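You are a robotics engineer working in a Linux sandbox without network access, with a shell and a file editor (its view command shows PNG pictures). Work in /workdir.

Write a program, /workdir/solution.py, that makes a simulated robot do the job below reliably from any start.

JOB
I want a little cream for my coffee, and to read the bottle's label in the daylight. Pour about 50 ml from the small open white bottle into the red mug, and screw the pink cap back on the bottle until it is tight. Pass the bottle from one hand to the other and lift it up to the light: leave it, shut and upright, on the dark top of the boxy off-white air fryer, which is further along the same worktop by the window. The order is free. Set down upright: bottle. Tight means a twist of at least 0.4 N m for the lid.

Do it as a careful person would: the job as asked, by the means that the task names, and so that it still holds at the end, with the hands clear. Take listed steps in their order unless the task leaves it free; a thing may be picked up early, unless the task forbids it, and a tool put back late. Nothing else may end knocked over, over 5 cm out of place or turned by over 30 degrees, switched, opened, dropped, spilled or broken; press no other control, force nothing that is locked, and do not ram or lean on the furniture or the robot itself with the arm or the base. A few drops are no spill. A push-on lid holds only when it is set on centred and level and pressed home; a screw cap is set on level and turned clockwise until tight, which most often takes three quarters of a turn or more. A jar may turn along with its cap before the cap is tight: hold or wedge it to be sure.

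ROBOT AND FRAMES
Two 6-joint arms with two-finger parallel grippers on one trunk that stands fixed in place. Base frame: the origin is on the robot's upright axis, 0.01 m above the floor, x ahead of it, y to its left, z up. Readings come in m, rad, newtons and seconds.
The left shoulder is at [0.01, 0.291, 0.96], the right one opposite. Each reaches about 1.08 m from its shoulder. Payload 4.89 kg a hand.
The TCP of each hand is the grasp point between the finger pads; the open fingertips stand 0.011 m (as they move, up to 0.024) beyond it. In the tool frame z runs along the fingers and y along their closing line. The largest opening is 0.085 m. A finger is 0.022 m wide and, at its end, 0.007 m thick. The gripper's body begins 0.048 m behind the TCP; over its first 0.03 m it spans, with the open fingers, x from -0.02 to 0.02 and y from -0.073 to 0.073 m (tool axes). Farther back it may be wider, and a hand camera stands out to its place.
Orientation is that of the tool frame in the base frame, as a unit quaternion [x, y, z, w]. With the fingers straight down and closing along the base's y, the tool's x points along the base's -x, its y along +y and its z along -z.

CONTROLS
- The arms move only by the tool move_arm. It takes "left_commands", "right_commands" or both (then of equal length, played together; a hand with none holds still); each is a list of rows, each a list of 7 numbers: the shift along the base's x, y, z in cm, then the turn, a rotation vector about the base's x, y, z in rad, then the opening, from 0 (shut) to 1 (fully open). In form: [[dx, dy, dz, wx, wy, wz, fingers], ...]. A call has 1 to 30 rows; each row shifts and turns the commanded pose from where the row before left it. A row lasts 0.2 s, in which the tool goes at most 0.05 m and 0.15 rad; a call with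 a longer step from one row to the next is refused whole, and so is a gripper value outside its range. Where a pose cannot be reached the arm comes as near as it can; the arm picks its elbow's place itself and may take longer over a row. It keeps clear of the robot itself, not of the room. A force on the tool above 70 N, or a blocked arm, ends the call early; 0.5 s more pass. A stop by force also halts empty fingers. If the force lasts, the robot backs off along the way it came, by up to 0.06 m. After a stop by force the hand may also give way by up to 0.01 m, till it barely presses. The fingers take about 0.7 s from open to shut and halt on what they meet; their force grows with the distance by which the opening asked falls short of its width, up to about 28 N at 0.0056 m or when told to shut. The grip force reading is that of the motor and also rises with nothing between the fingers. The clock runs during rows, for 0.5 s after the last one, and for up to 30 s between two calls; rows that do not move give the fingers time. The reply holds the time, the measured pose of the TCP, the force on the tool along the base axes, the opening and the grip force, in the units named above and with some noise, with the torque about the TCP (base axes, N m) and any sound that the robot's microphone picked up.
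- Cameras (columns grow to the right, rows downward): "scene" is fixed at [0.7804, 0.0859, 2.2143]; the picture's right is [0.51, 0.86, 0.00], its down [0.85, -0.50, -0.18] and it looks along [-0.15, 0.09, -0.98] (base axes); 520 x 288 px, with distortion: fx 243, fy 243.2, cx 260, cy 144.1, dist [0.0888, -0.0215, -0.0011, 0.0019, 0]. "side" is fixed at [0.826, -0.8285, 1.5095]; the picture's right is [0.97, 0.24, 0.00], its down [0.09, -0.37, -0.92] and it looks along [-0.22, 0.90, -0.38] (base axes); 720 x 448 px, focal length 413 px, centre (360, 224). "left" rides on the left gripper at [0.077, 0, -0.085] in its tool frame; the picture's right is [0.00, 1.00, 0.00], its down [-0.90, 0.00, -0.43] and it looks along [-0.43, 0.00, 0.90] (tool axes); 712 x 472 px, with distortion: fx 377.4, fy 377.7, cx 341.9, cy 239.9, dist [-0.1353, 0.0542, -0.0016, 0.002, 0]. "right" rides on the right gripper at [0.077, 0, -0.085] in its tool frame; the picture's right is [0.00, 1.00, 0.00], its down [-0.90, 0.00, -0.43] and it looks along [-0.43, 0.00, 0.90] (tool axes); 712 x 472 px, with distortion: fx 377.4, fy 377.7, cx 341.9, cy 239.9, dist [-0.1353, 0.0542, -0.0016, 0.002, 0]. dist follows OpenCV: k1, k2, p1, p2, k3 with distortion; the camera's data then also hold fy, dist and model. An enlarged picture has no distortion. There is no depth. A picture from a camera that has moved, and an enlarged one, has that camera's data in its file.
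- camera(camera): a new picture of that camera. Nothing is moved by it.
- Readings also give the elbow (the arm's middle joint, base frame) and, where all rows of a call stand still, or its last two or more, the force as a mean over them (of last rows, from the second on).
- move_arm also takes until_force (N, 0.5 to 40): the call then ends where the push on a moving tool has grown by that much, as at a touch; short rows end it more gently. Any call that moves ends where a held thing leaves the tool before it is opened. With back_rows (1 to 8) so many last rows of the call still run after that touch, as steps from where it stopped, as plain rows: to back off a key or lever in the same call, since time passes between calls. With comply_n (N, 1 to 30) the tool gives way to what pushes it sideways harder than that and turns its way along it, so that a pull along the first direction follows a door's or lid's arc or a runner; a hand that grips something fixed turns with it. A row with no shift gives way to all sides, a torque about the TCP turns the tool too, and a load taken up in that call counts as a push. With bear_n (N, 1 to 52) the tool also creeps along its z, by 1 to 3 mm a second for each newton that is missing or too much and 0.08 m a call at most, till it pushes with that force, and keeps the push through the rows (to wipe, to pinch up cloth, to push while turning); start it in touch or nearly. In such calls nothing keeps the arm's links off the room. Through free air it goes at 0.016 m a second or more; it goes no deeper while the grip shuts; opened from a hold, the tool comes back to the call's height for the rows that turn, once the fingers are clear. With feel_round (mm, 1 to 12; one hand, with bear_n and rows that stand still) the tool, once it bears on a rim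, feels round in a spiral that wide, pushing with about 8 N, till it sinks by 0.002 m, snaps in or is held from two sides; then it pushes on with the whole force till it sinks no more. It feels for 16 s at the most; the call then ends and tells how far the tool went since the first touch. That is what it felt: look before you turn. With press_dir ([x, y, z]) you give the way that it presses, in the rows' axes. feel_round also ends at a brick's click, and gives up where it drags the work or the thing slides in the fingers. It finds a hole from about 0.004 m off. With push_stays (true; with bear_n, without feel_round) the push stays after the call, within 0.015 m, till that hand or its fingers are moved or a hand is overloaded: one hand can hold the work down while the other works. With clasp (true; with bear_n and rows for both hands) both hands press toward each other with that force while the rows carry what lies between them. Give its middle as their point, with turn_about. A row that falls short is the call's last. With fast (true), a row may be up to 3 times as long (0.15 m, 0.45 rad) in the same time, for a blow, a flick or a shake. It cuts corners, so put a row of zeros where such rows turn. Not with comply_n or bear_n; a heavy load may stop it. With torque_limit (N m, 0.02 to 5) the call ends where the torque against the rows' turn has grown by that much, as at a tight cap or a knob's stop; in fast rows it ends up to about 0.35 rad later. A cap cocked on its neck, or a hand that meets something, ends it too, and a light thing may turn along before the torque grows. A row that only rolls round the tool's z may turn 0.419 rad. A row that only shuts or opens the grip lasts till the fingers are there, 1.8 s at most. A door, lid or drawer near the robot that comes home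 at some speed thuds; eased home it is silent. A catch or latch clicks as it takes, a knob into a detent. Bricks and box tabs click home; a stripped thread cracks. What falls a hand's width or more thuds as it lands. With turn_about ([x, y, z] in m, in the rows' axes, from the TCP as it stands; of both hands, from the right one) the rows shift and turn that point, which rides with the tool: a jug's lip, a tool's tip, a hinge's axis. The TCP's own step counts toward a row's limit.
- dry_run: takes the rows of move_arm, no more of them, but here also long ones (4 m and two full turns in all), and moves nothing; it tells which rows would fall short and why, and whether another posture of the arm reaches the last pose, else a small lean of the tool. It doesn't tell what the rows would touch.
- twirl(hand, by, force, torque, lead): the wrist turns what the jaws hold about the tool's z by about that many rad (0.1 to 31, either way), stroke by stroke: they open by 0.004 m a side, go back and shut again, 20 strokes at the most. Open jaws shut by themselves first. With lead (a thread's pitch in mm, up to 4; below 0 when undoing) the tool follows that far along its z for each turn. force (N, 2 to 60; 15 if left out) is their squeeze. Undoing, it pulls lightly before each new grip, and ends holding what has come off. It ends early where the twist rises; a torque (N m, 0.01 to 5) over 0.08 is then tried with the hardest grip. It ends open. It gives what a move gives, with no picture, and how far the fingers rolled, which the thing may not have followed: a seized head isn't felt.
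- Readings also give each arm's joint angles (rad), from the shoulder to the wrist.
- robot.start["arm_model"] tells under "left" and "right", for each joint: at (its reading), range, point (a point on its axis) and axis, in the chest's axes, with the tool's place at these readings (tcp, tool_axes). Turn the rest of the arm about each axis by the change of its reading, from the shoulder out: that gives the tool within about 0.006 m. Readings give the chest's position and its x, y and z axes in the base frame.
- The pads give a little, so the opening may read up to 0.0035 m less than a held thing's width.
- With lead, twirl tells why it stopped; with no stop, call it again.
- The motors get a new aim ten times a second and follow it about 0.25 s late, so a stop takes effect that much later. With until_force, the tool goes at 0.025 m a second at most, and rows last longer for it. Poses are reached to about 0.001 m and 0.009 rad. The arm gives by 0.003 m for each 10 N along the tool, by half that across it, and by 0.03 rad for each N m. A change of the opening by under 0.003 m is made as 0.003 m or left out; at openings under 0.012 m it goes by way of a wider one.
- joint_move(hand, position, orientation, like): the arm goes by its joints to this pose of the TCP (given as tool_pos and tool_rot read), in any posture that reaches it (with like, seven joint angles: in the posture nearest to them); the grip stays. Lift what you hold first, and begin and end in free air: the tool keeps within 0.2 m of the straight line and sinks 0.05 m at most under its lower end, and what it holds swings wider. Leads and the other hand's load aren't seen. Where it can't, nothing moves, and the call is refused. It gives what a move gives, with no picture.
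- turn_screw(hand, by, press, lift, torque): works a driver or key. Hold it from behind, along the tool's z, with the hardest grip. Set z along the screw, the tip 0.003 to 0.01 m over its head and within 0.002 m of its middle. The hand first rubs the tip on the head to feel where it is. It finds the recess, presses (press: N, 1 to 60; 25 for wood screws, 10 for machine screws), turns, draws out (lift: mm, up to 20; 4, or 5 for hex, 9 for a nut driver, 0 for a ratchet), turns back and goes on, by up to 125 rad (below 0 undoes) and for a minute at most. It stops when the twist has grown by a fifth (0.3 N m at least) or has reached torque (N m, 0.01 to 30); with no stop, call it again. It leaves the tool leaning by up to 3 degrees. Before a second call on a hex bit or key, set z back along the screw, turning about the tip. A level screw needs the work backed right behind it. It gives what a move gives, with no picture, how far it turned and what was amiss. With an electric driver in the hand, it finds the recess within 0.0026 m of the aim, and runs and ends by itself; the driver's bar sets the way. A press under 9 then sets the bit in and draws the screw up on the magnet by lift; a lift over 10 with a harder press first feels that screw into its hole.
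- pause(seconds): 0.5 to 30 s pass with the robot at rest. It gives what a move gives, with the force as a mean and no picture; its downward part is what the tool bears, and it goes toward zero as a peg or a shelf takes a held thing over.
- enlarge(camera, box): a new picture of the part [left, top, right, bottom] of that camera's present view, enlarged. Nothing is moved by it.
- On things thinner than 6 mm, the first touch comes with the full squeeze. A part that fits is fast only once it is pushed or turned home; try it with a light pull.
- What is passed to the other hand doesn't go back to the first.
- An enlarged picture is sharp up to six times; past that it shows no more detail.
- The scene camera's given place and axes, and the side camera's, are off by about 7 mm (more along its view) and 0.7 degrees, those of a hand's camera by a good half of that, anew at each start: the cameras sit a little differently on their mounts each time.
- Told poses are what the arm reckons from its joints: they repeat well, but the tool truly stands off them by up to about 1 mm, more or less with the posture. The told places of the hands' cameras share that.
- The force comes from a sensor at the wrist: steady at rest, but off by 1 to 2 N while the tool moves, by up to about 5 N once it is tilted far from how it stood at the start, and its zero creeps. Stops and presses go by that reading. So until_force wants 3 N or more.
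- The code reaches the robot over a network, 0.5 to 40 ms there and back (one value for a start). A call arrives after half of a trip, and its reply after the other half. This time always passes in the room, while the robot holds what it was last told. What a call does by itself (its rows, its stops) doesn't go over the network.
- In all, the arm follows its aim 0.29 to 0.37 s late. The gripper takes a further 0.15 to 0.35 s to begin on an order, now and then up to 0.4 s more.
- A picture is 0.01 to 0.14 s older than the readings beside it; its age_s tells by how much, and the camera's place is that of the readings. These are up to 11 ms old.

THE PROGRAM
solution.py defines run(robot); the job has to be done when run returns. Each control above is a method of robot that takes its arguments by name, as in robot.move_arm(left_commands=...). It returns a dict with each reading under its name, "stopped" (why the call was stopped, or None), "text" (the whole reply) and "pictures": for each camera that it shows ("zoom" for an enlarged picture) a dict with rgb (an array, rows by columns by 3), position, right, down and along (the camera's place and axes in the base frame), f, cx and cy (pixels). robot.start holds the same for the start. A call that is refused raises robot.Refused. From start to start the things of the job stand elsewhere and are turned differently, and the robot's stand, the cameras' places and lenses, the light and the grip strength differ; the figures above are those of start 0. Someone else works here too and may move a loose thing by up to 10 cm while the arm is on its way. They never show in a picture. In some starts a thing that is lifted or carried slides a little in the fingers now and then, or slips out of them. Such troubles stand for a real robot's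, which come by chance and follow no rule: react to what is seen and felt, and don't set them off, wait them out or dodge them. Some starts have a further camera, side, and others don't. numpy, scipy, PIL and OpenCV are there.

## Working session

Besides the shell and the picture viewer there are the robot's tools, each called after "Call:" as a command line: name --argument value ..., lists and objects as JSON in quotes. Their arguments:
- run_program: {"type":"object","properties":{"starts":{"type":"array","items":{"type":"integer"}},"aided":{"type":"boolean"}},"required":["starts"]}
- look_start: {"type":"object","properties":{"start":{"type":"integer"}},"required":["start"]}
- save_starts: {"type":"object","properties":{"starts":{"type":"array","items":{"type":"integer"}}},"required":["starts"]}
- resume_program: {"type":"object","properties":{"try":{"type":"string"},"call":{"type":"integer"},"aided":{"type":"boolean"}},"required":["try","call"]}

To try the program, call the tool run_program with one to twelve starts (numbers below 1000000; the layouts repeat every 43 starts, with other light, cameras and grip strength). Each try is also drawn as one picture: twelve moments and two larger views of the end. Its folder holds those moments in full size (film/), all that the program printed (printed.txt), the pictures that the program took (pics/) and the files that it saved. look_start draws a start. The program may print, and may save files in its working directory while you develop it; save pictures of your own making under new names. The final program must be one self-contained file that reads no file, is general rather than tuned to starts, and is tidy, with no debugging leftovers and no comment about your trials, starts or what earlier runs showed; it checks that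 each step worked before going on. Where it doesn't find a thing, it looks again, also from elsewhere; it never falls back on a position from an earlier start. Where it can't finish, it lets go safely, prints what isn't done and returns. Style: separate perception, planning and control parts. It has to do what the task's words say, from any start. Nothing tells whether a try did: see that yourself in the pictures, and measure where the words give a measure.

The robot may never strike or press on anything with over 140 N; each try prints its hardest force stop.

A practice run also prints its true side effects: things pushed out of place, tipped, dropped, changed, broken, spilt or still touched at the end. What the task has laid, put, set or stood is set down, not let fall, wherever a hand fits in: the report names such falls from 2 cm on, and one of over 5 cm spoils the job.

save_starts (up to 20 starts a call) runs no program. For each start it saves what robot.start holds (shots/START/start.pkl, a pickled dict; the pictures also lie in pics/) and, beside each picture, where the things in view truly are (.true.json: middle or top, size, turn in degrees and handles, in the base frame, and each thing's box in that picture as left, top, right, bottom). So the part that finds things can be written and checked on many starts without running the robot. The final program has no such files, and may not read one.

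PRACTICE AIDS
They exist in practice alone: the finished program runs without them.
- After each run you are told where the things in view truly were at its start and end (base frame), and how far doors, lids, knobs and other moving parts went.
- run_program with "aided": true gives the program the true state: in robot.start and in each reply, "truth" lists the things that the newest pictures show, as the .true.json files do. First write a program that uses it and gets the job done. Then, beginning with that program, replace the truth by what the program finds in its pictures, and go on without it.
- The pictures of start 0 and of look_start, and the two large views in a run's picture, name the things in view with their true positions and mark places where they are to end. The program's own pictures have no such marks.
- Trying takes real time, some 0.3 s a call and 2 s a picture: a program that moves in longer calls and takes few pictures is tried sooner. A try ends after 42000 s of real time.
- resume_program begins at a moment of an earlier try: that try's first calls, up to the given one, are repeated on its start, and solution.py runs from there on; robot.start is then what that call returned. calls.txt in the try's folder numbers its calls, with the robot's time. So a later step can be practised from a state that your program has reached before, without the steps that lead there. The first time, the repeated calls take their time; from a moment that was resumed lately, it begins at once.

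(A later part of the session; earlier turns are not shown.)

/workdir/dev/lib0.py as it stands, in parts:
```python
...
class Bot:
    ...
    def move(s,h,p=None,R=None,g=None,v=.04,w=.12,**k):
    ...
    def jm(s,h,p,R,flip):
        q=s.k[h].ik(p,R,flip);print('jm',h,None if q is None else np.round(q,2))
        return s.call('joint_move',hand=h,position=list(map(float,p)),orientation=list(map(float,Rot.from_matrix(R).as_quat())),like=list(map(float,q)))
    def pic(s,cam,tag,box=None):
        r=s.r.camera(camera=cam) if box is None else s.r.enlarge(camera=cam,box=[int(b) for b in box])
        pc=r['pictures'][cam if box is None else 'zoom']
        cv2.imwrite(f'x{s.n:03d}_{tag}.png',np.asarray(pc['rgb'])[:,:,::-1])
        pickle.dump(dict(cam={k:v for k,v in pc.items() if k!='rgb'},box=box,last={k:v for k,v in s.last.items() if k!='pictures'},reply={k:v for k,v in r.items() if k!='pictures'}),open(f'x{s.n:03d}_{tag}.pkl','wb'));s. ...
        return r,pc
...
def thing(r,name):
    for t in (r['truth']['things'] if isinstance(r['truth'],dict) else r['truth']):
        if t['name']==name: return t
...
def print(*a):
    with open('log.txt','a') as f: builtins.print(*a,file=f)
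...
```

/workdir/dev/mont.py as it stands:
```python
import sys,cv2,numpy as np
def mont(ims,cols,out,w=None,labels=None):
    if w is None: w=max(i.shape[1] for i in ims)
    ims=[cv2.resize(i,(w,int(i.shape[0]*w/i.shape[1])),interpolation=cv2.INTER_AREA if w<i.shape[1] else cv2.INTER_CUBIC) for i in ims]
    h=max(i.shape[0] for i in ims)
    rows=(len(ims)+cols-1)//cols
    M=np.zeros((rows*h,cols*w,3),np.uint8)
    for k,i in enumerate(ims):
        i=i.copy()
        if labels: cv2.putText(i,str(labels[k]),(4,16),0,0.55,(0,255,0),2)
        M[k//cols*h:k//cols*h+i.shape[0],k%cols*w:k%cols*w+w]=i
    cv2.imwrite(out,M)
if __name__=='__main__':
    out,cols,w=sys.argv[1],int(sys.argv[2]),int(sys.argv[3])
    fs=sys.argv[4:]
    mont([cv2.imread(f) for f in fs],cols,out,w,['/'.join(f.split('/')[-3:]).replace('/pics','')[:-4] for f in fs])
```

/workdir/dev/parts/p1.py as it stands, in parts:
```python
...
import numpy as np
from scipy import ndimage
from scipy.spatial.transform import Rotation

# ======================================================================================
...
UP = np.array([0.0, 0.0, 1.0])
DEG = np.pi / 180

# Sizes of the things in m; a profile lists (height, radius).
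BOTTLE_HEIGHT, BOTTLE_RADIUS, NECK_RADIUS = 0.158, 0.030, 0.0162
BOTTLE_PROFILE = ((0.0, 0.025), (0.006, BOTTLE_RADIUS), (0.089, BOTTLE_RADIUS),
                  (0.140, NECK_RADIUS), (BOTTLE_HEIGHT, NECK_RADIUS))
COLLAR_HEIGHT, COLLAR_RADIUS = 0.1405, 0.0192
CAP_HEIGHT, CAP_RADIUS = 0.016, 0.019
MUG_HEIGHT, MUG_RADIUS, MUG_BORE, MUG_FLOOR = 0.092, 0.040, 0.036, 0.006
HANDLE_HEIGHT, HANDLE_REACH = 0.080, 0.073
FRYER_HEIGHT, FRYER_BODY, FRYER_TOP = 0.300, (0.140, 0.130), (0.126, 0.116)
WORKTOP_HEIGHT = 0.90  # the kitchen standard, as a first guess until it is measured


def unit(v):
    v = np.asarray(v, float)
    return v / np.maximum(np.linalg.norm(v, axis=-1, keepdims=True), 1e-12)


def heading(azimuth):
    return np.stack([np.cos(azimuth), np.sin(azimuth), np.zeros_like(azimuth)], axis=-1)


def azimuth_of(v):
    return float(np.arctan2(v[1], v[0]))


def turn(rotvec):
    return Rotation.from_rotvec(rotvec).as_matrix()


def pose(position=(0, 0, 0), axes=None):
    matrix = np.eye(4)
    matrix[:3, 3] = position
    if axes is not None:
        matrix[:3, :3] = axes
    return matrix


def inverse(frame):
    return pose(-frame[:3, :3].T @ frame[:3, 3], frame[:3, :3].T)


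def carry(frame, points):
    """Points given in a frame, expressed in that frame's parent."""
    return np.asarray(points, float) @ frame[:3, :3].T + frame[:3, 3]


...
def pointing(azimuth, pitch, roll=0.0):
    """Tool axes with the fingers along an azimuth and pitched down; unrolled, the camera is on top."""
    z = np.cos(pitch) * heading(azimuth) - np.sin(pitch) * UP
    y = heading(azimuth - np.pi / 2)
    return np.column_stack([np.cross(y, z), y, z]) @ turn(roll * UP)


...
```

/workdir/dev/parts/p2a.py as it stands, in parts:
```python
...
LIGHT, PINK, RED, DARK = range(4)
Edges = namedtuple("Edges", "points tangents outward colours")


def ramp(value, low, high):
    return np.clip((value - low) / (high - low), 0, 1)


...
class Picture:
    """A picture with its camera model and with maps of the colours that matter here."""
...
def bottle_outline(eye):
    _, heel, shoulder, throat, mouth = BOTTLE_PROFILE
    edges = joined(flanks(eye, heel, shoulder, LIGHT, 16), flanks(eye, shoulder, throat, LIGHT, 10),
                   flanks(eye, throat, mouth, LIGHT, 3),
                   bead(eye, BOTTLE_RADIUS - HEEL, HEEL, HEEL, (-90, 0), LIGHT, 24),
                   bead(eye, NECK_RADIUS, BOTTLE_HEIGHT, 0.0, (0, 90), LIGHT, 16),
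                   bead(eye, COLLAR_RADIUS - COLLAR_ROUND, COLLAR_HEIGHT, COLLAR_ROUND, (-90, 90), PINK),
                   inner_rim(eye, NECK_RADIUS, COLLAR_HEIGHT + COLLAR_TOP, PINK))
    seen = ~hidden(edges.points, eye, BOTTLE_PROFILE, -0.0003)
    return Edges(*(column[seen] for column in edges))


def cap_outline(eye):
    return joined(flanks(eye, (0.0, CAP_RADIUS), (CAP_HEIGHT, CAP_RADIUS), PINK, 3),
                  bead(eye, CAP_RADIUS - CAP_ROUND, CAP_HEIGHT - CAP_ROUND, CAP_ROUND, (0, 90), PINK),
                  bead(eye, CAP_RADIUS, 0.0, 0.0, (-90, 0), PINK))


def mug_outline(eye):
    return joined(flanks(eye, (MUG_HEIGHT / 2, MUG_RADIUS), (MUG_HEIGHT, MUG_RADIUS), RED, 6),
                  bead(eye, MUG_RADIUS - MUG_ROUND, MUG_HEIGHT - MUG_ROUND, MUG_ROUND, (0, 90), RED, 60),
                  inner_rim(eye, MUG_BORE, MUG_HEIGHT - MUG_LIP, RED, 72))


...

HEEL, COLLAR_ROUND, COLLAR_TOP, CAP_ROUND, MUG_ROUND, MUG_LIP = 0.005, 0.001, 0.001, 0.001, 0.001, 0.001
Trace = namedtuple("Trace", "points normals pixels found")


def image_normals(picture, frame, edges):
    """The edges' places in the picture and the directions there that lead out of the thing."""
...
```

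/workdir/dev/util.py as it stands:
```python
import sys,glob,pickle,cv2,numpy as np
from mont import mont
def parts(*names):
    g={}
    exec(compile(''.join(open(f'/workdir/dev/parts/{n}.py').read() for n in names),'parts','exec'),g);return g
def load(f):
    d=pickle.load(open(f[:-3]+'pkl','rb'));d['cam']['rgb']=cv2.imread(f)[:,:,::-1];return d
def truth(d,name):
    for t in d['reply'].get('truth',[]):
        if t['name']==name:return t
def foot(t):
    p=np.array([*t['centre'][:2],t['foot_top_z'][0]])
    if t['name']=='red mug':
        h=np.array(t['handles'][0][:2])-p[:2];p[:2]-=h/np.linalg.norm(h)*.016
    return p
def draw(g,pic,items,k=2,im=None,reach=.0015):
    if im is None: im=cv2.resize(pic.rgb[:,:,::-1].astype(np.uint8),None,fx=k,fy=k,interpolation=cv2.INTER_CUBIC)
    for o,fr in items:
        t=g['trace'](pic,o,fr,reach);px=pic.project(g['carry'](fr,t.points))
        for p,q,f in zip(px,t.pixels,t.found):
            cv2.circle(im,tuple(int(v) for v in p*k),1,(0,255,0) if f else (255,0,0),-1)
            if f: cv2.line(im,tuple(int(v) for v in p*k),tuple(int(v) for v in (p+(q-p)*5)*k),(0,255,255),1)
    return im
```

```bash
cd /workdir && cat dev/e8.py && cat runs/012_start19/log.txt | cut -c1-170 | tail -50 && python3 -c "
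import pickle;s=pickle.load(open('shots/0/start.pkl','rb'));print(s['arm_model']['right']['range'],s['arm_model']['left']['range'],s['arm_model']['right']['axis'][0]);print([k for k in s])"
```

```text
def run(robot):
    b=Bot(robot);S=robot.start
    B=np.array(thing(S,'cream bottle')['centre']);tz=thing(S,'red mug')['foot_top_z'][0];B0=np.array([.58,0,1.238])
    def lg(tag,r,h='right'):
        t=thing(r,'cream bottle');l=thing(r,'lid');mm=lambda p:np.round((np.array(p)-B0)*1000).astype(int).tolist()
        print(tag,r['right_grip_force'],r['left_grip_force'],'F',r[h+'_force'],'Tz',r[h+'_torque'][2],r['left_torque'][2],'q6',r[h+'_joint angles'][6],'B',mm(np.array(t['centre'])+[0,0,.079]),t['tilt'],t['yaw'],'L',mm(l['centre']),l.get('yaw'),[e[:60] for e in extra(r)])
    r=b.jm('right',[B[0]-.22,B[1]+.05,tz+.25],frame(0,.6),-1)
    r,pc=b.pic('right','r1');C=np.array(thing(r,'lid')['centre'])
    R0=frame(0 if B[0]>.8 else D(-52),D(10));H=.075;P=np.array([B[0],B[1],tz+H])
    b.move('right',P-R0[:,2]*.12,R0);b.move('right',P,R0,v=.02)
    b.grip('right',0);b.move('right',P+UP*.015,R0,v=.005);b.move('right',P+UP*.15,R0,v=.02)
    X=np.array([.58,0,1.08])
    lg('ho',b.move('right',X+UP*H,frame(D(65),D(10)),v=.03))
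    RL=frame(D(-65),D(15));pL=np.array(thing(b.last,'cream bottle')['centre'])-UP*.042
    b.jm('left',pL-RL[:,2]*.14,RL,-1);b.move('left',pL,RL,v=.015);b.grip('left',0);b.grip('right',1)
    p,R=b.pose('right');lg('rout',b.move('right',p-R[:,2]*.12,R,v=.02))
    b.move('right',[.55,-.3,1.2],frame(D(10),D(30)))
    r=b.jm('right',[C[0]-.08,C[1]-.08,tz+.2],down(0),1)
    r=b.move('right',[C[0],C[1],tz+.08],down(0),g=.65);r,_=b.pic('right','c');C=np.array(thing(r,'lid')['centre'])
    b.move('right',[C[0],C[1],tz+.05],down(0),v=.01);b.move('right',[C[0],C[1],tz+.0235],down(0),v=.004)
    b.grip('right',0);b.move('right',[C[0],C[1],tz+.08],down(0),v=.01);b.move('right',[.66,-.17,1.3],down(0))
    B=np.array(thing(b.last,'cream bottle')['centre']);B0=B+[0,0,.079]
    R=down(D(170));r=b.move('right',B0+UP*.05,R);off=np.array(thing(r,'lid')['centre'])-r['right_tool_pos'];print(off)
    r,pc=b.pic('right','over');b.pic('right','overz',boxat(pc,B0,.05))
    for dz in (12,9,7,5,3,1,-1,-2,-3,-4):
        r=b.move('right',B0+[0,0,dz/1000]-off,R,v=.003)
        if r['right_force'][2]>3:break
    lg(dz,r);n=0
    for i in range(40):
        r=b.call('move_arm',right_commands=[[0,0,-.01,0,0,-.2 if n==0 else -.07,0]]*2)
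        n+=abs(r['right_torque'][2])>.2
        if n or i%4==0:lg('turn',r)
        if n>7:break
        if r['right_joint angles'][6]>2.4: b.grip('right',.6);b.call('move_arm',right_commands=[[0,0,0,0,0,.314,.6]]*10);b.grip('right',0)
    r,pc=b.pic('right','tight')
jm right [ 0.2  -0.1   0.    1.72 -0.56 -1.73  0.11]
ho 28.0 0.1 F [-2.3, 6.3, -2.8] Tz -0.8 -0.01 q6 -0.241 B [-1, -1, 0] 0 -162.0 L [113, -170, -334] -7.0 []
jm left [-0.13  0.08  0.    1.73 -0.49 -0.4  -0.69]
rout 0.0 27.8 F [-2.5, 7.3, -0.4] Tz -0.87 -0.24 q6 -0.459 B [-1, -1, -1] 0 -163.0 L [113, -170, -334] -7.0 []
jm right [0.06 0.17 0.   1.5  1.67 1.57 0.06]
[ 0.0009 -0.0009 -0.0147]
-3 27.5 27.2 F [-0.3, 0.6, 4.1] Tz 0.04 -0.25 q6 -2.489 B [0, 0, -1] 0 -163.0 L [0, 0, -2] 163.0 []
turn 27.8 27.0 F [-0.9, 0.7, 5.0] Tz 0.05 -0.24 q6 -2.093 B [0, 0, -1] 0 -163.0 L [0, 0, -2] 140.0 []
turn 27.5 27.3 F [1.9, 1.1, 3.9] Tz 0.02 -0.26 q6 -0.49 B [-1, 0, 0] 0 -163.0 L [-1, 0, -3] 49.0 []
turn 27.9 27.7 F [1.4, -0.5, 3.7] Tz 0.03 -0.26 q6 1.107 B [-1, 1, 0] 0 -163.0 L [-1, 1, -4] -43.0 []
turn 27.2 27.8 F [1.3, -1.2, 3.6] Tz 0.32 -0.55 q6 1.901 B [-1, 1, 0] 1 -164.0 L [-1, 1, -5] -88.0 []
turn 27.5 26.9 F [0.3, -0.4, 3.9] Tz 0.35 -0.6 q6 2.042 B [-1, 1, -1] 1 -166.0 L [-1, 2, -5] -96.0 []
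turn 28.0 24.7 F [-0.2, -0.7, 1.4] Tz 0.55 -0.82 q6 2.171 B [-1, 1, -1] 1 -171.0 L [-1, 2, -5] -104.0 []
turn 27.5 24.2 F [-0.8, -0.2, 2.1] Tz 0.63 -0.9 q6 2.309 B [0, 1, -1] 1 -171.0 L [-1, 3, -5] -109.0 []
turn 27.0 23.9 F [-0.8, -0.4, 2.5] Tz 0.75 -1.03 q6 2.447 B [0, 2, -1] 1 -172.0 L [-1, 4, -6] -113.0 []
turn 27.8 24.6 F [-1.3, 1.6, -0.1] Tz 0.89 -1.18 q6 -0.557 B [-1, 1, -1] 1 -172.0 L [-1, 3, -5] -117.0 []
turn 27.9 24.5 F [-3.2, -1.5, 0.4] Tz 0.64 -0.88 q6 -0.408 B [1, 2, -1] 2 -172.0 L [1, 4, -5] -116.0 []
turn 27.4 24.7 F [-2.6, 0.2, 1.6] Tz 0.65 -0.87 q6 -0.267 B [0, 1, -1] 1 -172.0 L [0, 3, -6] -117.0 []
[[-2.96706, 2.96706], [-1.65806, 1.95477], [0.0, 0.0], [0.03491, 2.86234], [-1.15192, 4.76475], [-2.96706, 2.96706], [-3.05433, 3.05433]] [[-2.96706, 2.96706], [-1.65806, 1.95477], [0.0, 0.0], [0.03491, 2.86234], [-1.15192, 4.76475], [-2.96706, 2.96706], [-3.05433, 3.05433]] [0.0, 0.0, 1.0]
['stopped', 'text', 'time_s', 'left_tool_pos', 'left_tool_rot', 'left_force', 'left_torque', 'left_finger_gap', 'left_grip_force', 'left_joint angles', 'left_elbow', 'right_tool_pos', 'right_tool_rot', 'right_force', 'right_torque', 'right_finger_gap', 'right_grip_force', 'right_joint angles', 'right_elbow', 'chest position', 'chest axes', 'pictures', 'arm_model']
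```

```bash
cd /workdir && python3 - <<'E'
s=open('dev/parts/p1.py').read()
a=s.index('# Sizes of the things');b=s.index('def unit')
s=s[:a]+'''# Sizes of the things in m; a profile lists (height, radius).
BOTTLE_HEIGHT, BOTTLE_RADIUS, NECK_RADIUS, HEEL_ROUNDING = 0.158, 0.030, 0.016, 0.005
BOTTLE_PROFILE = ((0.0, 0.025), (0.006, BOTTLE_RADIUS), (0.0925, BOTTLE_RADIUS),
                  (0.138, NECK_RADIUS), (BOTTLE_HEIGHT, NECK_RADIUS))
COLLAR_HEIGHT, COLLAR_RADIUS, COLLAR_ROUNDING = 0.141, 0.019, 0.0011
CAP_HEIGHT, CAP_RADIUS, CAP_ROUNDING = 0.016, 0.019, 0.0023
MUG_HEIGHT, MUG_RADIUS, MUG_BORE, MUG_FLOOR = 0.092, 0.040, 0.036, 0.006
HANDLE_HEIGHT, HANDLE_REACH = 0.080, 0.073
FRYER_HEIGHT, FRYER_BODY, FRYER_TOP = 0.300, (0.140, 0.130), (0.131, 0.115)  # half depth, half width
WORKTOP_HEIGHT = 0.90  # the kitchen standard, as a first guess until it is measured
HEADROOM = 0.60  # from a worktop up to its wall cupboards


'''+s[b:]
s=s.replace("from scipy import ndimage\n","from scipy import ndimage\nfrom scipy.spatial import cKDTree\n")
open('dev/parts/p1.py','w').write(s.rstrip('\n')+'\n\n\n')
s=open('dev/parts/p2a.py').read()
s=s.replace("HEEL, COLLAR_ROUND, COLLAR_TOP, CAP_ROUND, MUG_ROUND, MUG_LIP = 0.005, 0.001, 0.001, 0.001, 0.001, 0.001\n","")
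s=s.replace('Trace = namedtuple("Trace", "points normals pixels found")\n\n\n','')
s=s.replace('Edges = namedtuple("Edges", "points tangents outward colours")\n','Edges = namedtuple("Edges", "points tangents outward colours")\nTrace = namedtuple("Trace", "points normals pixels found")\nSighting = namedtuple("Sighting", "frame quality")\n')
s=s.replace("BOTTLE_RADIUS - HEEL, HEEL, HEEL,","BOTTLE_RADIUS - HEEL_ROUNDING, HEEL_ROUNDING, HEEL_ROUNDING,")
s=s.replace("COLLAR_ROUND,","COLLAR_ROUNDING,").replace("COLLAR_TOP","COLLAR_ROUNDING").replace("CAP_ROUND,","CAP_ROUNDING,")
s=s.replace("MUG_RADIUS - MUG_ROUND, MUG_HEIGHT - MUG_ROUND, MUG_ROUND,","MUG_RADIUS, MUG_HEIGHT, 0.0,").replace("MUG_HEIGHT - MUG_LIP","MUG_HEIGHT")
open('dev/parts/p2a.py','w').write(s.rstrip('\n')+'\n\n\n')
E
cat > dev/parts/p3a.py <<'E'
# ======================================================================================
# Planning: what the arms reach, what is in their way, and the poses for each step
# ======================================================================================

SIDEWAYS, DOWNWARD = -1, 1  # the wrist's two postures, named after the grasps that they suit


class Arm:
    """Closed-form kinematics of one arm, with its lengths taken from the robot's own model."""

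    def __init__(self, start, side):
        model = start["arm_model"][side]
        points, axes = np.array(model["point"]) + start["chest position"], np.array(model["axis"])
        across = axes[1]
        self.base, self.sense, self.limits = points[0], np.sign(axes[0][2]), np.array(model["range"])
        self.upper = np.linalg.norm(np.cross(points[3] - points[1], across))
        self.fore = np.linalg.norm(np.cross(points[4] - points[3], across))
        self.offset = abs((points[5] - points[0]) @ across)
        self.crank = abs((points[6] - points[5]) @ axes[5])
        self.hand = abs((np.add(model["tcp"], start["chest position"]) - points[5]) @ axes[6])

    def solve(self, tool, posture):
        """Joint angles and the places of the joints from elbow to hand; (None, None) out of reach."""
        fingers = tool[:3, 2]
        wrist = tool[:3, 3] - self.hand * fingers
        spoke = wrist - self.base
        if np.hypot(spoke[0], spoke[1]) < self.offset + 0.02:
            return None, None
        bearing = azimuth_of(spoke) - self.sense * np.arcsin(self.offset / np.hypot(spoke[0], spoke[1]))
        ahead, across = heading(bearing), heading(bearing + np.pi / 2)
        crank = posture * unit(np.cross(fingers, across))
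        out, up = (spoke - self.crank * crank) @ np.column_stack([ahead, UP])
        cosine = (out ** 2 + up ** 2 - self.upper ** 2 - self.fore ** 2) / (2 * self.upper * self.fore)
        if abs(cosine) > 1:
            return None, None
        elbow = np.arccos(cosine)
        shoulder = np.arctan2(out, up) - np.arctan2(self.fore * np.sin(elbow), self.upper + self.fore * cosine)
        flex = shoulder + elbow + np.pi / 2 - np.arctan2(crank @ ahead, crank[2])
        angles = np.array([self.sense * bearing, shoulder, 0.0, elbow,
                           (flex - self.limits[4, 0]) % (2 * np.pi) + self.limits[4, 0],
                           posture * np.arccos(np.clip(self.sense * fingers @ across, -1, 1)),
                           self.sense * np.arctan2(crank @ tool[:3, 1], -crank @ tool[:3, 0])])
        if np.any(angles < self.limits[:, 0]) or np.any(angles > self.limits[:, 1]):
            return None, None
        knuckle = wrist - self.crank * crank
        return angles, np.array([self.base + self.upper * (np.sin(shoulder) * ahead + np.cos(shoulder) * UP),
                                 knuckle - self.sense * self.offset * across, knuckle, wrist])

    def strain(self, angles):
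        """Zero in a relaxed posture; grows near a joint's end, a straight elbow or a straight wrist."""
        slack = np.delete(np.minimum(angles - self.limits[:, 0], self.limits[:, 1] - angles), 2)
        return float(np.sum(ramp(slack, 0.2, 0.0) ** 2) * 4 + ramp(angles[3], 0.6, 0.0) ** 2 * 4
                     + ramp(abs(np.sin(angles[5])), 0.45, 0.0) ** 2 * 6)


def hand_spheres(gap):
    """Spheres (x, y, z, radius in the tool's frame) that cover the gripper and its camera."""
    finger = np.array([(0, gap / 2 + 0.001, 0.006, 0.011), (0, gap / 2 + 0.001, -0.010, 0.011),
                       (0, gap / 2 + 0.006, -0.026, 0.013), (0, gap / 2 + 0.012, -0.045, 0.018),
                       (0, gap / 4 + 0.033, -0.068, 0.021), (0, 0.03, -0.09, 0.03)])
    body = [(0, 0, z, 0.04) for z in np.arange(-0.11, -0.29, -0.03)]
    fittings = [(-0.036, 0, -0.088, 0.021), (-0.036, 0, -0.106, 0.021), (0.081, 0, -0.096, 0.027)]
    return np.vstack([finger, finger * (1, -1, 1, 1), body, fittings])


def link_spheres(joints):
    """Spheres that cover the forearm and the wrist."""
    elbow, forearm, knuckle, wrist = joints
    centres = np.vstack([np.linspace(elbow, forearm, 6), np.linspace(forearm, knuckle, 3)[1:],
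                         knuckle + 0.3 * (knuckle - wrist), (knuckle + wrist) / 2])
    return np.column_stack([centres, np.full(len(centres), 0.05)])


def placed(frame, spheres):
    return np.column_stack([carry(frame, spheres[:, :3]), spheres[:, 3]])


def view_pose(mount, target, distance, azimuth, elevation, roll):
    """The tool pose that has a target in the middle of the hand's picture."""
    up, right, along = pointing(azimuth, elevation, roll).T
    return pose(target - distance * along, np.column_stack([right, -up, along])) @ inverse(mount)


E
cat > dev/e9.py <<'E'
def run(robot):
    b=Bot(robot);S=robot.start
    for h,turns in (('right',(-10,-55)),('left',(20,-25))):
        arm=Arm(S,h);p,R=b.pose(h);mount=inverse(pose(p,R))@Picture(S['pictures'][h]).frame
        for k,a in enumerate(turns):
            if k and thing(b.pic('scene','s')[0],'air fryer')['centre'][1]>0: continue
            tgt=heading(a*DEG)*.85+UP*(.95 if h=='right' else 1.1)
            for da in (0,-15,15,-30,30,-45,45):
                T=view_pose(mount,tgt,.6,(a+da)*DEG,(50 if h=='right' else 40)*DEG,0)
                q,_=arm.solve(T,-1)
                if q is not None and arm.strain(q)<.5:break
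            print(h,a,da,T[:3,3].round(2))
            b.jm(h,T[:3,3],T[:3,:3],-1);b.pic(h,f'lo{h[0]}{k}')
E
cat dev/lib0.py dev/parts/p1.py dev/parts/p2a.py dev/parts/p3a.py dev/e9.py > solution.py; cat > /tmp/t.py <<'E'
import sys;sys.path.insert(0,'dev')
from util import *
g=parts('p1','p2a','p3a');globals().update({k:v for k,v in g.items() if not k.startswith('__')})
S=pickle.load(open('shots/0/start.pkl','rb'))
for h,turns in (('right',(-10,-55,35)),('left',(20,-25,60))):
    arm=Arm(S,h);T=pose(S[h+'_tool_pos'],Rotation.from_quat(S[h+'_tool_rot']).as_matrix());print(arm.solve(T,1),S[h+'_joint angles'],S[h+'_elbow'])
    mount=inverse(T)@Picture(S['pictures'][h]).frame
    for a in turns:
        tgt=heading(a*DEG)*.85+UP*(.95 if h=='right' else 1.1)
        for da in (0,-15,15,-30,30):
            T=view_pose(mount,tgt,.6,(a+da)*DEG,(50 if h=='right' else 40)*DEG,0);q,_=arm.solve(T,-1)
            print(h,a,da,T[:3,3].round(2),None if q is None else (q.round(2),arm.strain(q)))
E
python3 /tmp/t.py
```

```text
(array([ 0.34304549, -0.11718459,  0.        ,  0.99460494,  0.87742035,
        1.57079633,  0.34304549]), array([[ 0.01331027, -0.43671175,  1.3820434 ],
       [ 0.29721822, -0.33530916,  1.63257612],
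       [ 0.25215018, -0.20912722,  1.63257612],
       [ 0.3463    , -0.1755    ,  1.63257612]])) [0.344, -0.119, 0.0, 0.997, 0.878, 1.571, 0.344] [0.0097, -0.4301, 1.3821]
right -10 0 [ 0.5  -0.09  1.3 ] (array([ 0.71,  0.22,  0.  ,  1.07, -0.91, -2.35,  0.47]), 0.0)
right -10 -15 [ 0.53 -0.    1.3 ] (array([ 0.85,  0.83,  0.  ,  0.18,  4.7 , -2.63,  0.95]), 4.1774496394427585)
right -10 15 [ 0.5  -0.18  1.3 ] (array([ 0.35, -0.12,  0.  ,  1.4 , -0.73, -1.81,  0.11]), 0.0)
right -10 -30 [0.58 0.07 1.3 ] None
right -10 30 [ 0.52 -0.26  1.3 ] (array([-0.23, -0.24,  0.  ,  1.5 , -0.8 , -1.05, -0.26]), 0.0)
right -55 0 [ 0.29 -0.42  1.3 ] None
right -55 -15 [ 0.37 -0.38  1.3 ] (array([ 0.42,  0.06,  0.  ,  1.5 ,  4.55, -2.71,  1.73]), 0.029163300372279002)
right -55 15 [ 0.23 -0.48  1.3 ] None
right -55 -30 [ 0.46 -0.36  1.3 ] (array([ 0.35,  0.35,  0.  ,  1.23,  4.2 , -2.64,  2.15]), 0.0)
right -55 30 [ 0.18 -0.55  1.3 ] None
right 35 0 [0.42 0.29 1.3 ] None
right 35 -15 [0.38 0.37 1.3 ] None
right 35 15 [0.48 0.23 1.3 ] (array([ 0.8 ,  0.56,  0.  ,  0.55, -0.89, -1.5 , -0.03]), 0.023728141729151515)
right 35 -30 [0.36 0.46 1.3 ] None
right 35 30 [0.55 0.18 1.3 ] (array([ 0.54,  0.64,  0.  ,  0.43, -1.01, -1.04, -0.27]), 0.634115597585984)
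(array([ 0.36685908, -0.09250721,  0.        ,  0.97588948,  0.88338227,
        1.57079633,  0.36685908]), array([[0.02345249, 0.43408196, 1.3831872 ],
       [0.30627002, 0.32540816, 1.63193161],
       [0.25822703, 0.20037895, 1.63193161],
       [0.3516    , 0.1645    , 1.63193161]])) [0.367, -0.093, 0.0, 0.976, 0.883, 1.571, 0.367] [0.0211, 0.4279, 1.3832]
left 20 0 [0.43 0.16 1.39] (array([ 0.8 ,  0.1 ,  0.  ,  1.07, -0.97, -2.66,  0.52]), 0.024960653308949796)
left 20 -15 [0.4  0.26 1.39] (array([ 0.36, -0.36,  0.  ,  1.42, -0.78, -2.  ,  0.12]), 0.0)
left 20 15 [0.47 0.06 1.39] (array([ 0.89,  0.72,  0.  ,  0.34,  4.44, -2.88,  1.32]), 3.1636349671592914)
left 20 -30 [0.41 0.36 1.39] None
left 20 30 [ 0.54 -0.01  1.39] None
left -25 0 [ 0.41 -0.19  1.39] (array([ 1.05,  0.55,  0.  ,  0.41, -0.92, -2.17,  0.18]), 0.4060134464211215)
left -25 -15 [ 0.47 -0.1   1.39] (array([ 0.71,  0.21,  0.  ,  0.9 , -0.71, -1.59,  0.  ]), 0.0)
left -25 15 [ 0.38 -0.29  1.39] None
left -25 -30 [ 0.54 -0.03  1.39] (array([ 0.33,  0.22,  0.  ,  0.9 , -0.76, -0.97, -0.18]), 0.0)
left -25 30 [ 0.38 -0.39  1.39] None
left 60 0 [0.23 0.39 1.39] (array([ 0.75, -0.29,  0.  ,  1.82,  3.94, -2.8 ,  2.32]), 0.5233980644656538)
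left 60 -15 [0.14 0.46 1.39] None
left 60 15 [0.32 0.35 1.39] (array([ 0.58,  0.  ,  0.  ,  1.6 ,  3.86, -2.74,  2.5 ]), 0.09104318642948678)
left 60 -30 [0.08 0.54 1.39] None
left 60 30 [0.42 0.34 1.39] (array([ 0.43,  0.29,  0.  ,  1.28,  3.7 , -2.65,  2.64]), 0.0)
```

```bash
cd /workdir && python3 - <<'E'
s=open('dev/parts/p3a.py').read()
a=s.index('def view_pose')
s=s[:a]+'''def view_pose(target, distance, azimuth, elevation, roll):
    """The tool pose from which the hand's camera sees a target, well beside the fingers."""
    sight = pointing(azimuth, elevation, roll)
    return pose(target - distance * sight[:, 2], sight @ turn((0, 15 * DEG, 0))) @ pose(-CAMERA_PLACE)


'''
s=s.replace("that they suit\n","that they suit\nCAMERA_PLACE = np.array([0.077, 0.0, -0.085])  # in the tool's frame\n")
open('dev/parts/p3a.py','w').write(s)
E
cat > /tmp/t.py <<'E'
import sys;sys.path.insert(0,'dev')
from util import *
g=parts('p1','p2a','p3a');globals().update({k:v for k,v in g.items() if not k.startswith('__')})
S=pickle.load(open('shots/0/start.pkl','rb'))
def show(tag,arm,T):
    q,j=arm.solve(T,1);print(tag,T[:3,3].round(2),None if q is None else (q.round(2),round(arm.strain(q),1),j[2].round(2)))
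for h,turns in (('right',(-10,-55,35)),('left',(20,-25,60))):
    arm=Arm(S,h)
    for a in turns:
        tgt=heading(a*DEG)*.85+UP*(.95 if h=='right' else 1.12)
        for da in (0,-15,15,-30,30):
            show((h,a,da),arm,view_pose(tgt,.58,(a+da)*DEG,(50 if h=='right' else 35)*DEG,np.pi))
arm=Arm(S,'right')
for tgt in ([.85,-.15,.95],[.75,-.3,.95],[.9,-.05,.95]):
  for az,el,ro in ((0,30,180),(25,70,100),(-25,50,260),(25,70,260),(-25,50,100)):
    show((tgt,az,el,ro),arm,view_pose(np.array(tgt),.38,az*DEG,el*DEG,ro*DEG))
E
python3 /tmp/t.py
```

```text
('right', -10, 0) [ 0.57 -0.1   1.35] (array([0.43, 0.15, 0.  , 1.02, 1.54, 1.81, 0.56]), 0.0, array([ 0.39, -0.12,  1.53]))
('right', -10, -15) [ 0.6  -0.03  1.35] (array([0.55, 0.39, 0.  , 0.67, 1.31, 1.93, 0.94]), 0.0, array([ 0.42, -0.04,  1.54]))
('right', -10, 15) [ 0.57 -0.17  1.35] (array([ 0.24, -0.  ,  0.  ,  1.2 ,  1.63,  1.64,  0.14]), 0.0, array([ 0.38, -0.2 ,  1.53]))
('right', -10, -30) [0.63 0.02 1.35] None
('right', -10, 30) [ 0.59 -0.24  1.35] (array([ 0.03, -0.05,  0.  ,  1.25,  1.61,  1.44, -0.29]), 0.0, array([ 0.4 , -0.28,  1.53]))
('right', -55, 0) [ 0.33 -0.48  1.35] (array([-0.54, -0.61,  0.  ,  1.58,  1.37,  1.74,  0.38]), 0.0, array([ 0.2 , -0.35,  1.53]))
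('right', -55, -15) [ 0.4  -0.45  1.35] (array([-0.22, -0.39,  0.  ,  1.45,  1.31,  1.94,  0.96]), 0.0, array([ 0.27, -0.33,  1.54]))
('right', -55, 15) [ 0.28 -0.52  1.35] None
('right', -55, -30) [ 0.46 -0.43  1.35] (array([-0.11, -0.15,  0.  ,  1.25,  1.18,  2.  ,  1.36]), 0.0, array([ 0.36, -0.32,  1.56]))
('right', -55, 30) [ 0.25 -0.58  1.35] None
('right', 35, 0) [0.48 0.33 1.35] None
('right', 35, -15) [0.45 0.4  1.35] None
('right', 35, 15) [0.52 0.28 1.35] None
('right', 35, -30) [0.43 0.46 1.35] None
('right', 35, 30) [0.58 0.25 1.35] None
('left', 20, 0) [0.46 0.17 1.44] (array([ 0.54, -0.13,  0.  ,  1.18,  1.54,  2.09,  0.75]), 0.0, array([0.24, 0.16, 1.58]))
('left', 20, -15) [0.44 0.26 1.44] (array([ 0.17, -0.39,  0.  ,  1.41,  1.7 ,  1.74,  0.2 ]), 0.0, array([0.21, 0.26, 1.56]))
('left', 20, 15) [0.5  0.08 1.44] (array([0.68, 0.22, 0.  , 0.73, 1.19, 2.24, 1.21]), 0.0, array([0.3 , 0.06, 1.6 ]))
('left', 20, -30) [0.44 0.35 1.44] (array([-0.44, -0.51,  0.  ,  1.44,  1.53,  1.19, -0.5 ]), 0.0, array([0.21, 0.35, 1.57]))
('left', 20, 30) [0.57 0.01 1.44] None
('left', -25, 0) [ 0.44 -0.21  1.44] (array([0.94, 0.47, 0.  , 0.48, 1.59, 1.89, 0.4 ]), 0.1, array([ 0.25, -0.08,  1.56]))
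('left', -25, -15) [ 0.49 -0.13  1.44] (array([0.71, 0.26, 0.  , 0.81, 1.77, 1.58, 0.01]), 0.0, array([0.32, 0.02, 1.56]))
('left', -25, 15) [ 0.41 -0.3   1.44] None
('left', -25, -30) [ 0.56 -0.06  1.44] (array([ 0.46,  0.25,  0.  ,  0.81,  1.7 ,  1.26, -0.39]), 0.0, array([0.4 , 0.1 , 1.56]))
('left', -25, 30) [ 0.41 -0.39  1.44] None
('left', 60, 0) [0.24 0.42 1.44] (array([-0.02, -0.65,  0.  ,  1.41,  1.17,  2.15,  0.9 ]), 0.0, array([0.07, 0.29, 1.58]))
('left', 60, -15) [0.17 0.48 1.44] None
('left', 60, 15) [0.33 0.39 1.44] (array([ 0.2 , -0.32,  0.  ,  1.19,  0.92,  2.27,  1.49]), 0.0, array([0.19, 0.26, 1.62]))
('left', 60, -30) [0.11 0.56 1.44] None
('left', 60, 30) [0.43 0.37 1.44] (array([ 0.18, -0.01,  0.  ,  0.88,  0.73,  2.26,  1.8 ]), 0.0, array([0.33, 0.24, 1.64]))
([0.85, -0.15, 0.95], 0, 30, 180) [ 0.64 -0.15  1.13] (array([0.31, 0.07, 0.  , 1.88, 2.72, 1.79, 0.22]), 0.0, array([ 0.4 , -0.17,  1.24]))
([0.85, -0.15, 0.95], 25, 70, 100) [ 0.75 -0.14  1.21] (array([ 0.27,  0.43,  0.  ,  0.99,  1.76,  1.78, -1.55]), 0.0, array([ 0.57, -0.14,  1.4 ]))
([0.85, -0.15, 0.95], -25, 50, 260) [ 0.67 -0.12  1.17] (array([0.33, 0.16, 0.  , 1.63, 2.45, 1.8 , 1.99]), 0.0, array([ 0.44, -0.15,  1.29]))
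([0.85, -0.15, 0.95], 25, 70, 260) [ 0.79 -0.23  1.21] (array([-0.05,  0.52,  0.  ,  0.81,  1.47,  1.2 ,  0.89]), 0.0, array([ 0.66, -0.31,  1.42]))
([0.85, -0.15, 0.95], -25, 50, 100) [ 0.72 -0.03  1.17] (array([ 0.56,  0.62,  0.  ,  0.85,  1.61,  2.25, -0.35]), 0.0, array([0.53, 0.03, 1.34]))
([0.75, -0.3, 0.95], 0, 30, 180) [ 0.54 -0.3   1.13] (array([-0.05, -0.35,  0.  ,  2.24,  2.68,  1.54, -0.03]), 0.0, array([ 0.29, -0.3 ,  1.23]))
([0.75, -0.3, 0.95], 25, 70, 100) [ 0.65 -0.29  1.21] (array([ 0.04,  0.05,  0.  ,  1.48,  1.9 ,  1.7 , -1.77]), 0.0, array([ 0.47, -0.27,  1.4 ]))
([0.75, -0.3, 0.95], -25, 50, 260) [ 0.57 -0.27  1.17] (array([ 0.04, -0.23,  0.  ,  2.01,  2.48,  1.62,  1.77]), 0.0, array([ 0.34, -0.27,  1.29]))
([0.75, -0.3, 0.95], 25, 70, 260) [ 0.69 -0.38  1.21] (array([-0.31,  0.23,  0.  ,  1.19,  1.46,  1.18,  0.62]), 0.0, array([ 0.56, -0.44,  1.43]))
([0.75, -0.3, 0.95], -25, 50, 100) [ 0.62 -0.18  1.17] (array([ 0.43,  0.17,  0.  ,  1.52,  1.93,  2.23, -0.52]), 0.0, array([ 0.43, -0.11,  1.33]))
([0.9, -0.05, 0.95], 0, 30, 180) [ 0.69 -0.05  1.13] (array([0.45, 0.3 , 0.  , 1.6 , 2.63, 1.89, 0.33]), 0.0, array([ 0.45, -0.08,  1.24]))
([0.9, -0.05, 0.95], 25, 70, 100) [ 0.8  -0.04  1.21] (array([ 0.38,  0.76,  0.  ,  0.44,  1.52,  1.81, -1.44]), 0.3, array([ 0.62, -0.05,  1.41]))
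([0.9, -0.05, 0.95], -25, 50, 260) [ 0.72 -0.02  1.17] (array([0.46, 0.4 , 0.  , 1.32, 2.35, 1.87, 2.1 ]), 0.0, array([ 0.5 , -0.06,  1.3 ]))
([0.9, -0.05, 0.95], 25, 70, 260) [ 0.84 -0.13  1.21] (array([0.09, 0.81, 0.  , 0.33, 1.33, 1.23, 1.04]), 0.8, array([ 0.71, -0.23,  1.42]))
([0.9, -0.05, 0.95], -25, 50, 100) [0.77 0.07 1.17] None
```

```bash
cd /workdir && cat > dev/e9.py <<'E'
def run(robot):
    b=Bot(robot);S=robot.start;arms={h:Arm(S,h) for h in ('left','right')}
    def view(h,tgt,d,a,el,ro,tag):
        for da in (0,10,-10,20,-20,30,-30,45,-45):
            T=view_pose(tgt,d,(a+da)*DEG,el*DEG,ro*DEG);q,_=arms[h].solve(T,1)
            if q is not None and arms[h].strain(q)<.5:break
        else: return print('none',tag)
        print(tag,a,da,T[:3,3].round(2));b.move(h,T[:3,3],T[:3,:3]);return b.pic(h,tag)[0]
    r=view('right',heading(-10*DEG)*.85+UP*.95,.58,-10,50,180,'lor0')
    six=thing(S,'air fryer')['centre'][1]<0
    if six:r=view('right',heading(-55*DEG)*.85+UP*.95,.58,-55,50,180,'lor1')
    P=np.array([thing(r,n)['centre'] for n in ('cream bottle','red mug','lid') if thing(r,n)]);tgt=(P.max(0)+P.min(0))/2;tgt[2]=.96
    az=azimuth_of(tgt)/DEG+10
    for k,(a,el,ro) in enumerate(((25,68,100),(0,32,180),(-20,50,260))): view('right',tgt,.38,az+a,el,ro,f'v{k}')
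    view('left',heading(20*DEG)*.85+UP*1.12,.58,10,35,180,'lol0')
    if six:view('left',heading(-25*DEG)*.85+UP*1.12,.58,-35,35,180,'lol1')
E
cat dev/lib0.py dev/parts/p1.py dev/parts/p2a.py dev/parts/p3a.py dev/e9.py > solution.py; python3 - <<'E'
import sys;sys.path.insert(0,'dev')
from util import *
import json
L={}
for n in range(43):
    T={}
    for f in glob.glob(f'shots/{n}/pics/*.true.json'):
        j=json.load(open(f))
        for t in (j['things'] if isinstance(j,dict) else j): T[t['name']]=t
    L[n]=T
    B,M=foot(T['cream bottle']),foot(T['red mug']);h=np.array(T['red mug']['handles'][0])-M
    pol=lambda v:f"{np.hypot(*v[:2]):.3f}@{np.degrees(np.arctan2(v[1],v[0])):4.0f}"
    print(n,B.round(2),'mug',pol(M-B),'h',pol(h)[5:],'cap',pol(foot(T['lid'])-B) if 'lid' in T else None,'bowl',pol(foot(T['sugar bowl'])-B) if 'sugar bowl' in T else None)
pickle.dump(L,open('dev/layouts.pkl','wb'))
E
```

```text
0 [ 0.82 -0.09  0.89] mug 0.164@ -47 h @-121 cap None bowl None
1 [ 0.88 -0.05  0.9 ] mug 0.218@-124 h @  -1 cap None bowl None
2 [ 0.9  -0.09  0.9 ] mug 0.119@ -73 h @-112 cap None bowl None
3 [ 0.85 -0.14  0.9 ] mug 0.143@-117 h @ -60 cap None bowl None
4 [ 0.9  -0.17  0.9 ] mug 0.288@-130 h @  28 cap None bowl None
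5 [ 0.82 -0.13  0.9 ] mug 0.152@-123 h @ -21 cap None bowl None
6 [ 0.5  -0.77  0.9 ] mug 0.208@ 177 h @-148 cap None bowl None
7 [ 0.8  -0.02  0.91] mug 0.185@ -66 h @-119 cap None bowl None
8 [ 0.83 -0.27  0.9 ] mug 0.132@-102 h @ -93 cap None bowl None
9 [ 0.89 -0.24  0.9 ] mug 0.149@-142 h @ 119 cap None bowl None
10 [ 0.9  -0.17  0.9 ] mug 0.181@ -85 h @-167 cap None bowl None
11 [ 0.85 -0.21  0.91] mug 0.262@-120 h @  25 cap None bowl None
12 [ 0.85 -0.28  0.9 ] mug 0.200@-114 h @ 116 cap None bowl None
13 [ 0.82 -0.16  0.9 ] mug 0.179@ -91 h @ 123 cap None bowl None
14 [ 0.79 -0.2   0.9 ] mug 0.197@-123 h @ 159 cap None bowl None
15 [ 0.76 -0.28  0.91] mug 0.158@-148 h @-162 cap None bowl None
16 [ 0.87 -0.16  0.9 ] mug 0.180@-149 h @ 116 cap None bowl None
17 [ 0.8  -0.14  0.91] mug 0.131@-116 h @ -22 cap None bowl None
18 [ 0.9 -0.1  0.9] mug 0.194@ -94 h @  57 cap None bowl None
19 [ 0.74 -0.28  0.9 ] mug 0.108@-163 h @-122 cap None bowl None
20 [ 0.87 -0.13  0.9 ] mug 0.150@ -86 h @-143 cap None bowl None
21 [ 0.88 -0.04  0.9 ] mug 0.237@ -91 h @ -25 cap None bowl None
22 [ 0.82 -0.19  0.89] mug 0.184@-113 h @-154 cap None bowl None
23 [ 0.81 -0.18  0.9 ] mug 0.242@-122 h @-154 cap None bowl None
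24 [ 0.86 -0.09  0.89] mug 0.146@-133 h @   1 cap None bowl None
25 [ 0.84 -0.03  0.91] mug 0.222@-129 h @  69 cap None bowl None
26 [ 0.88 -0.16  0.9 ] mug 0.142@-138 h @ 165 cap None bowl None
27 [ 0.89 -0.15  0.9 ] mug 0.151@ -74 h @-110 cap None bowl None
28 [ 0.82 -0.18  0.9 ] mug 0.233@-129 h @ -82 cap None bowl None
29 [ 0.88 -0.18  0.9 ] mug 0.252@-132 h @  23 cap None bowl None
30 [ 0.91 -0.14  0.91] mug 0.175@ -94 h @  23 cap None bowl None
31 [ 0.9  -0.04  0.9 ] mug 0.178@ -82 h @  80 cap None bowl None
32 [ 0.8  -0.17  0.9 ] mug 0.140@-145 h @ -96 cap None bowl None
33 [ 0.85 -0.06  0.9 ] mug 0.170@ -71 h @ 111 cap None bowl None
34 [ 0.83 -0.06  0.91] mug 0.143@-107 h @-179 cap None bowl None
35 [ 0.85 -0.18  0.9 ] mug 0.136@ -93 h @ -46 cap None bowl None
36 [ 0.84 -0.1   0.9 ] mug 0.167@-125 h @  89 cap None bowl None
37 [ 0.81 -0.16  0.9 ] mug 0.213@-109 h @ 146 cap None bowl None
38 [ 0.86 -0.2   0.91] mug 0.144@-128 h @ -47 cap None bowl None
39 [ 0.82 -0.14  0.89] mug 0.151@-138 h @-146 cap None bowl None
40 [ 0.83 -0.1   0.89] mug 0.158@-124 h @ 168 cap None bowl None
41 [ 0.8  -0.25  0.9 ] mug 0.167@-147 h @  64 cap None bowl None
42 [ 0.8  -0.06  0.9 ] mug 0.122@ -67 h @ -95 cap None bowl None
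```

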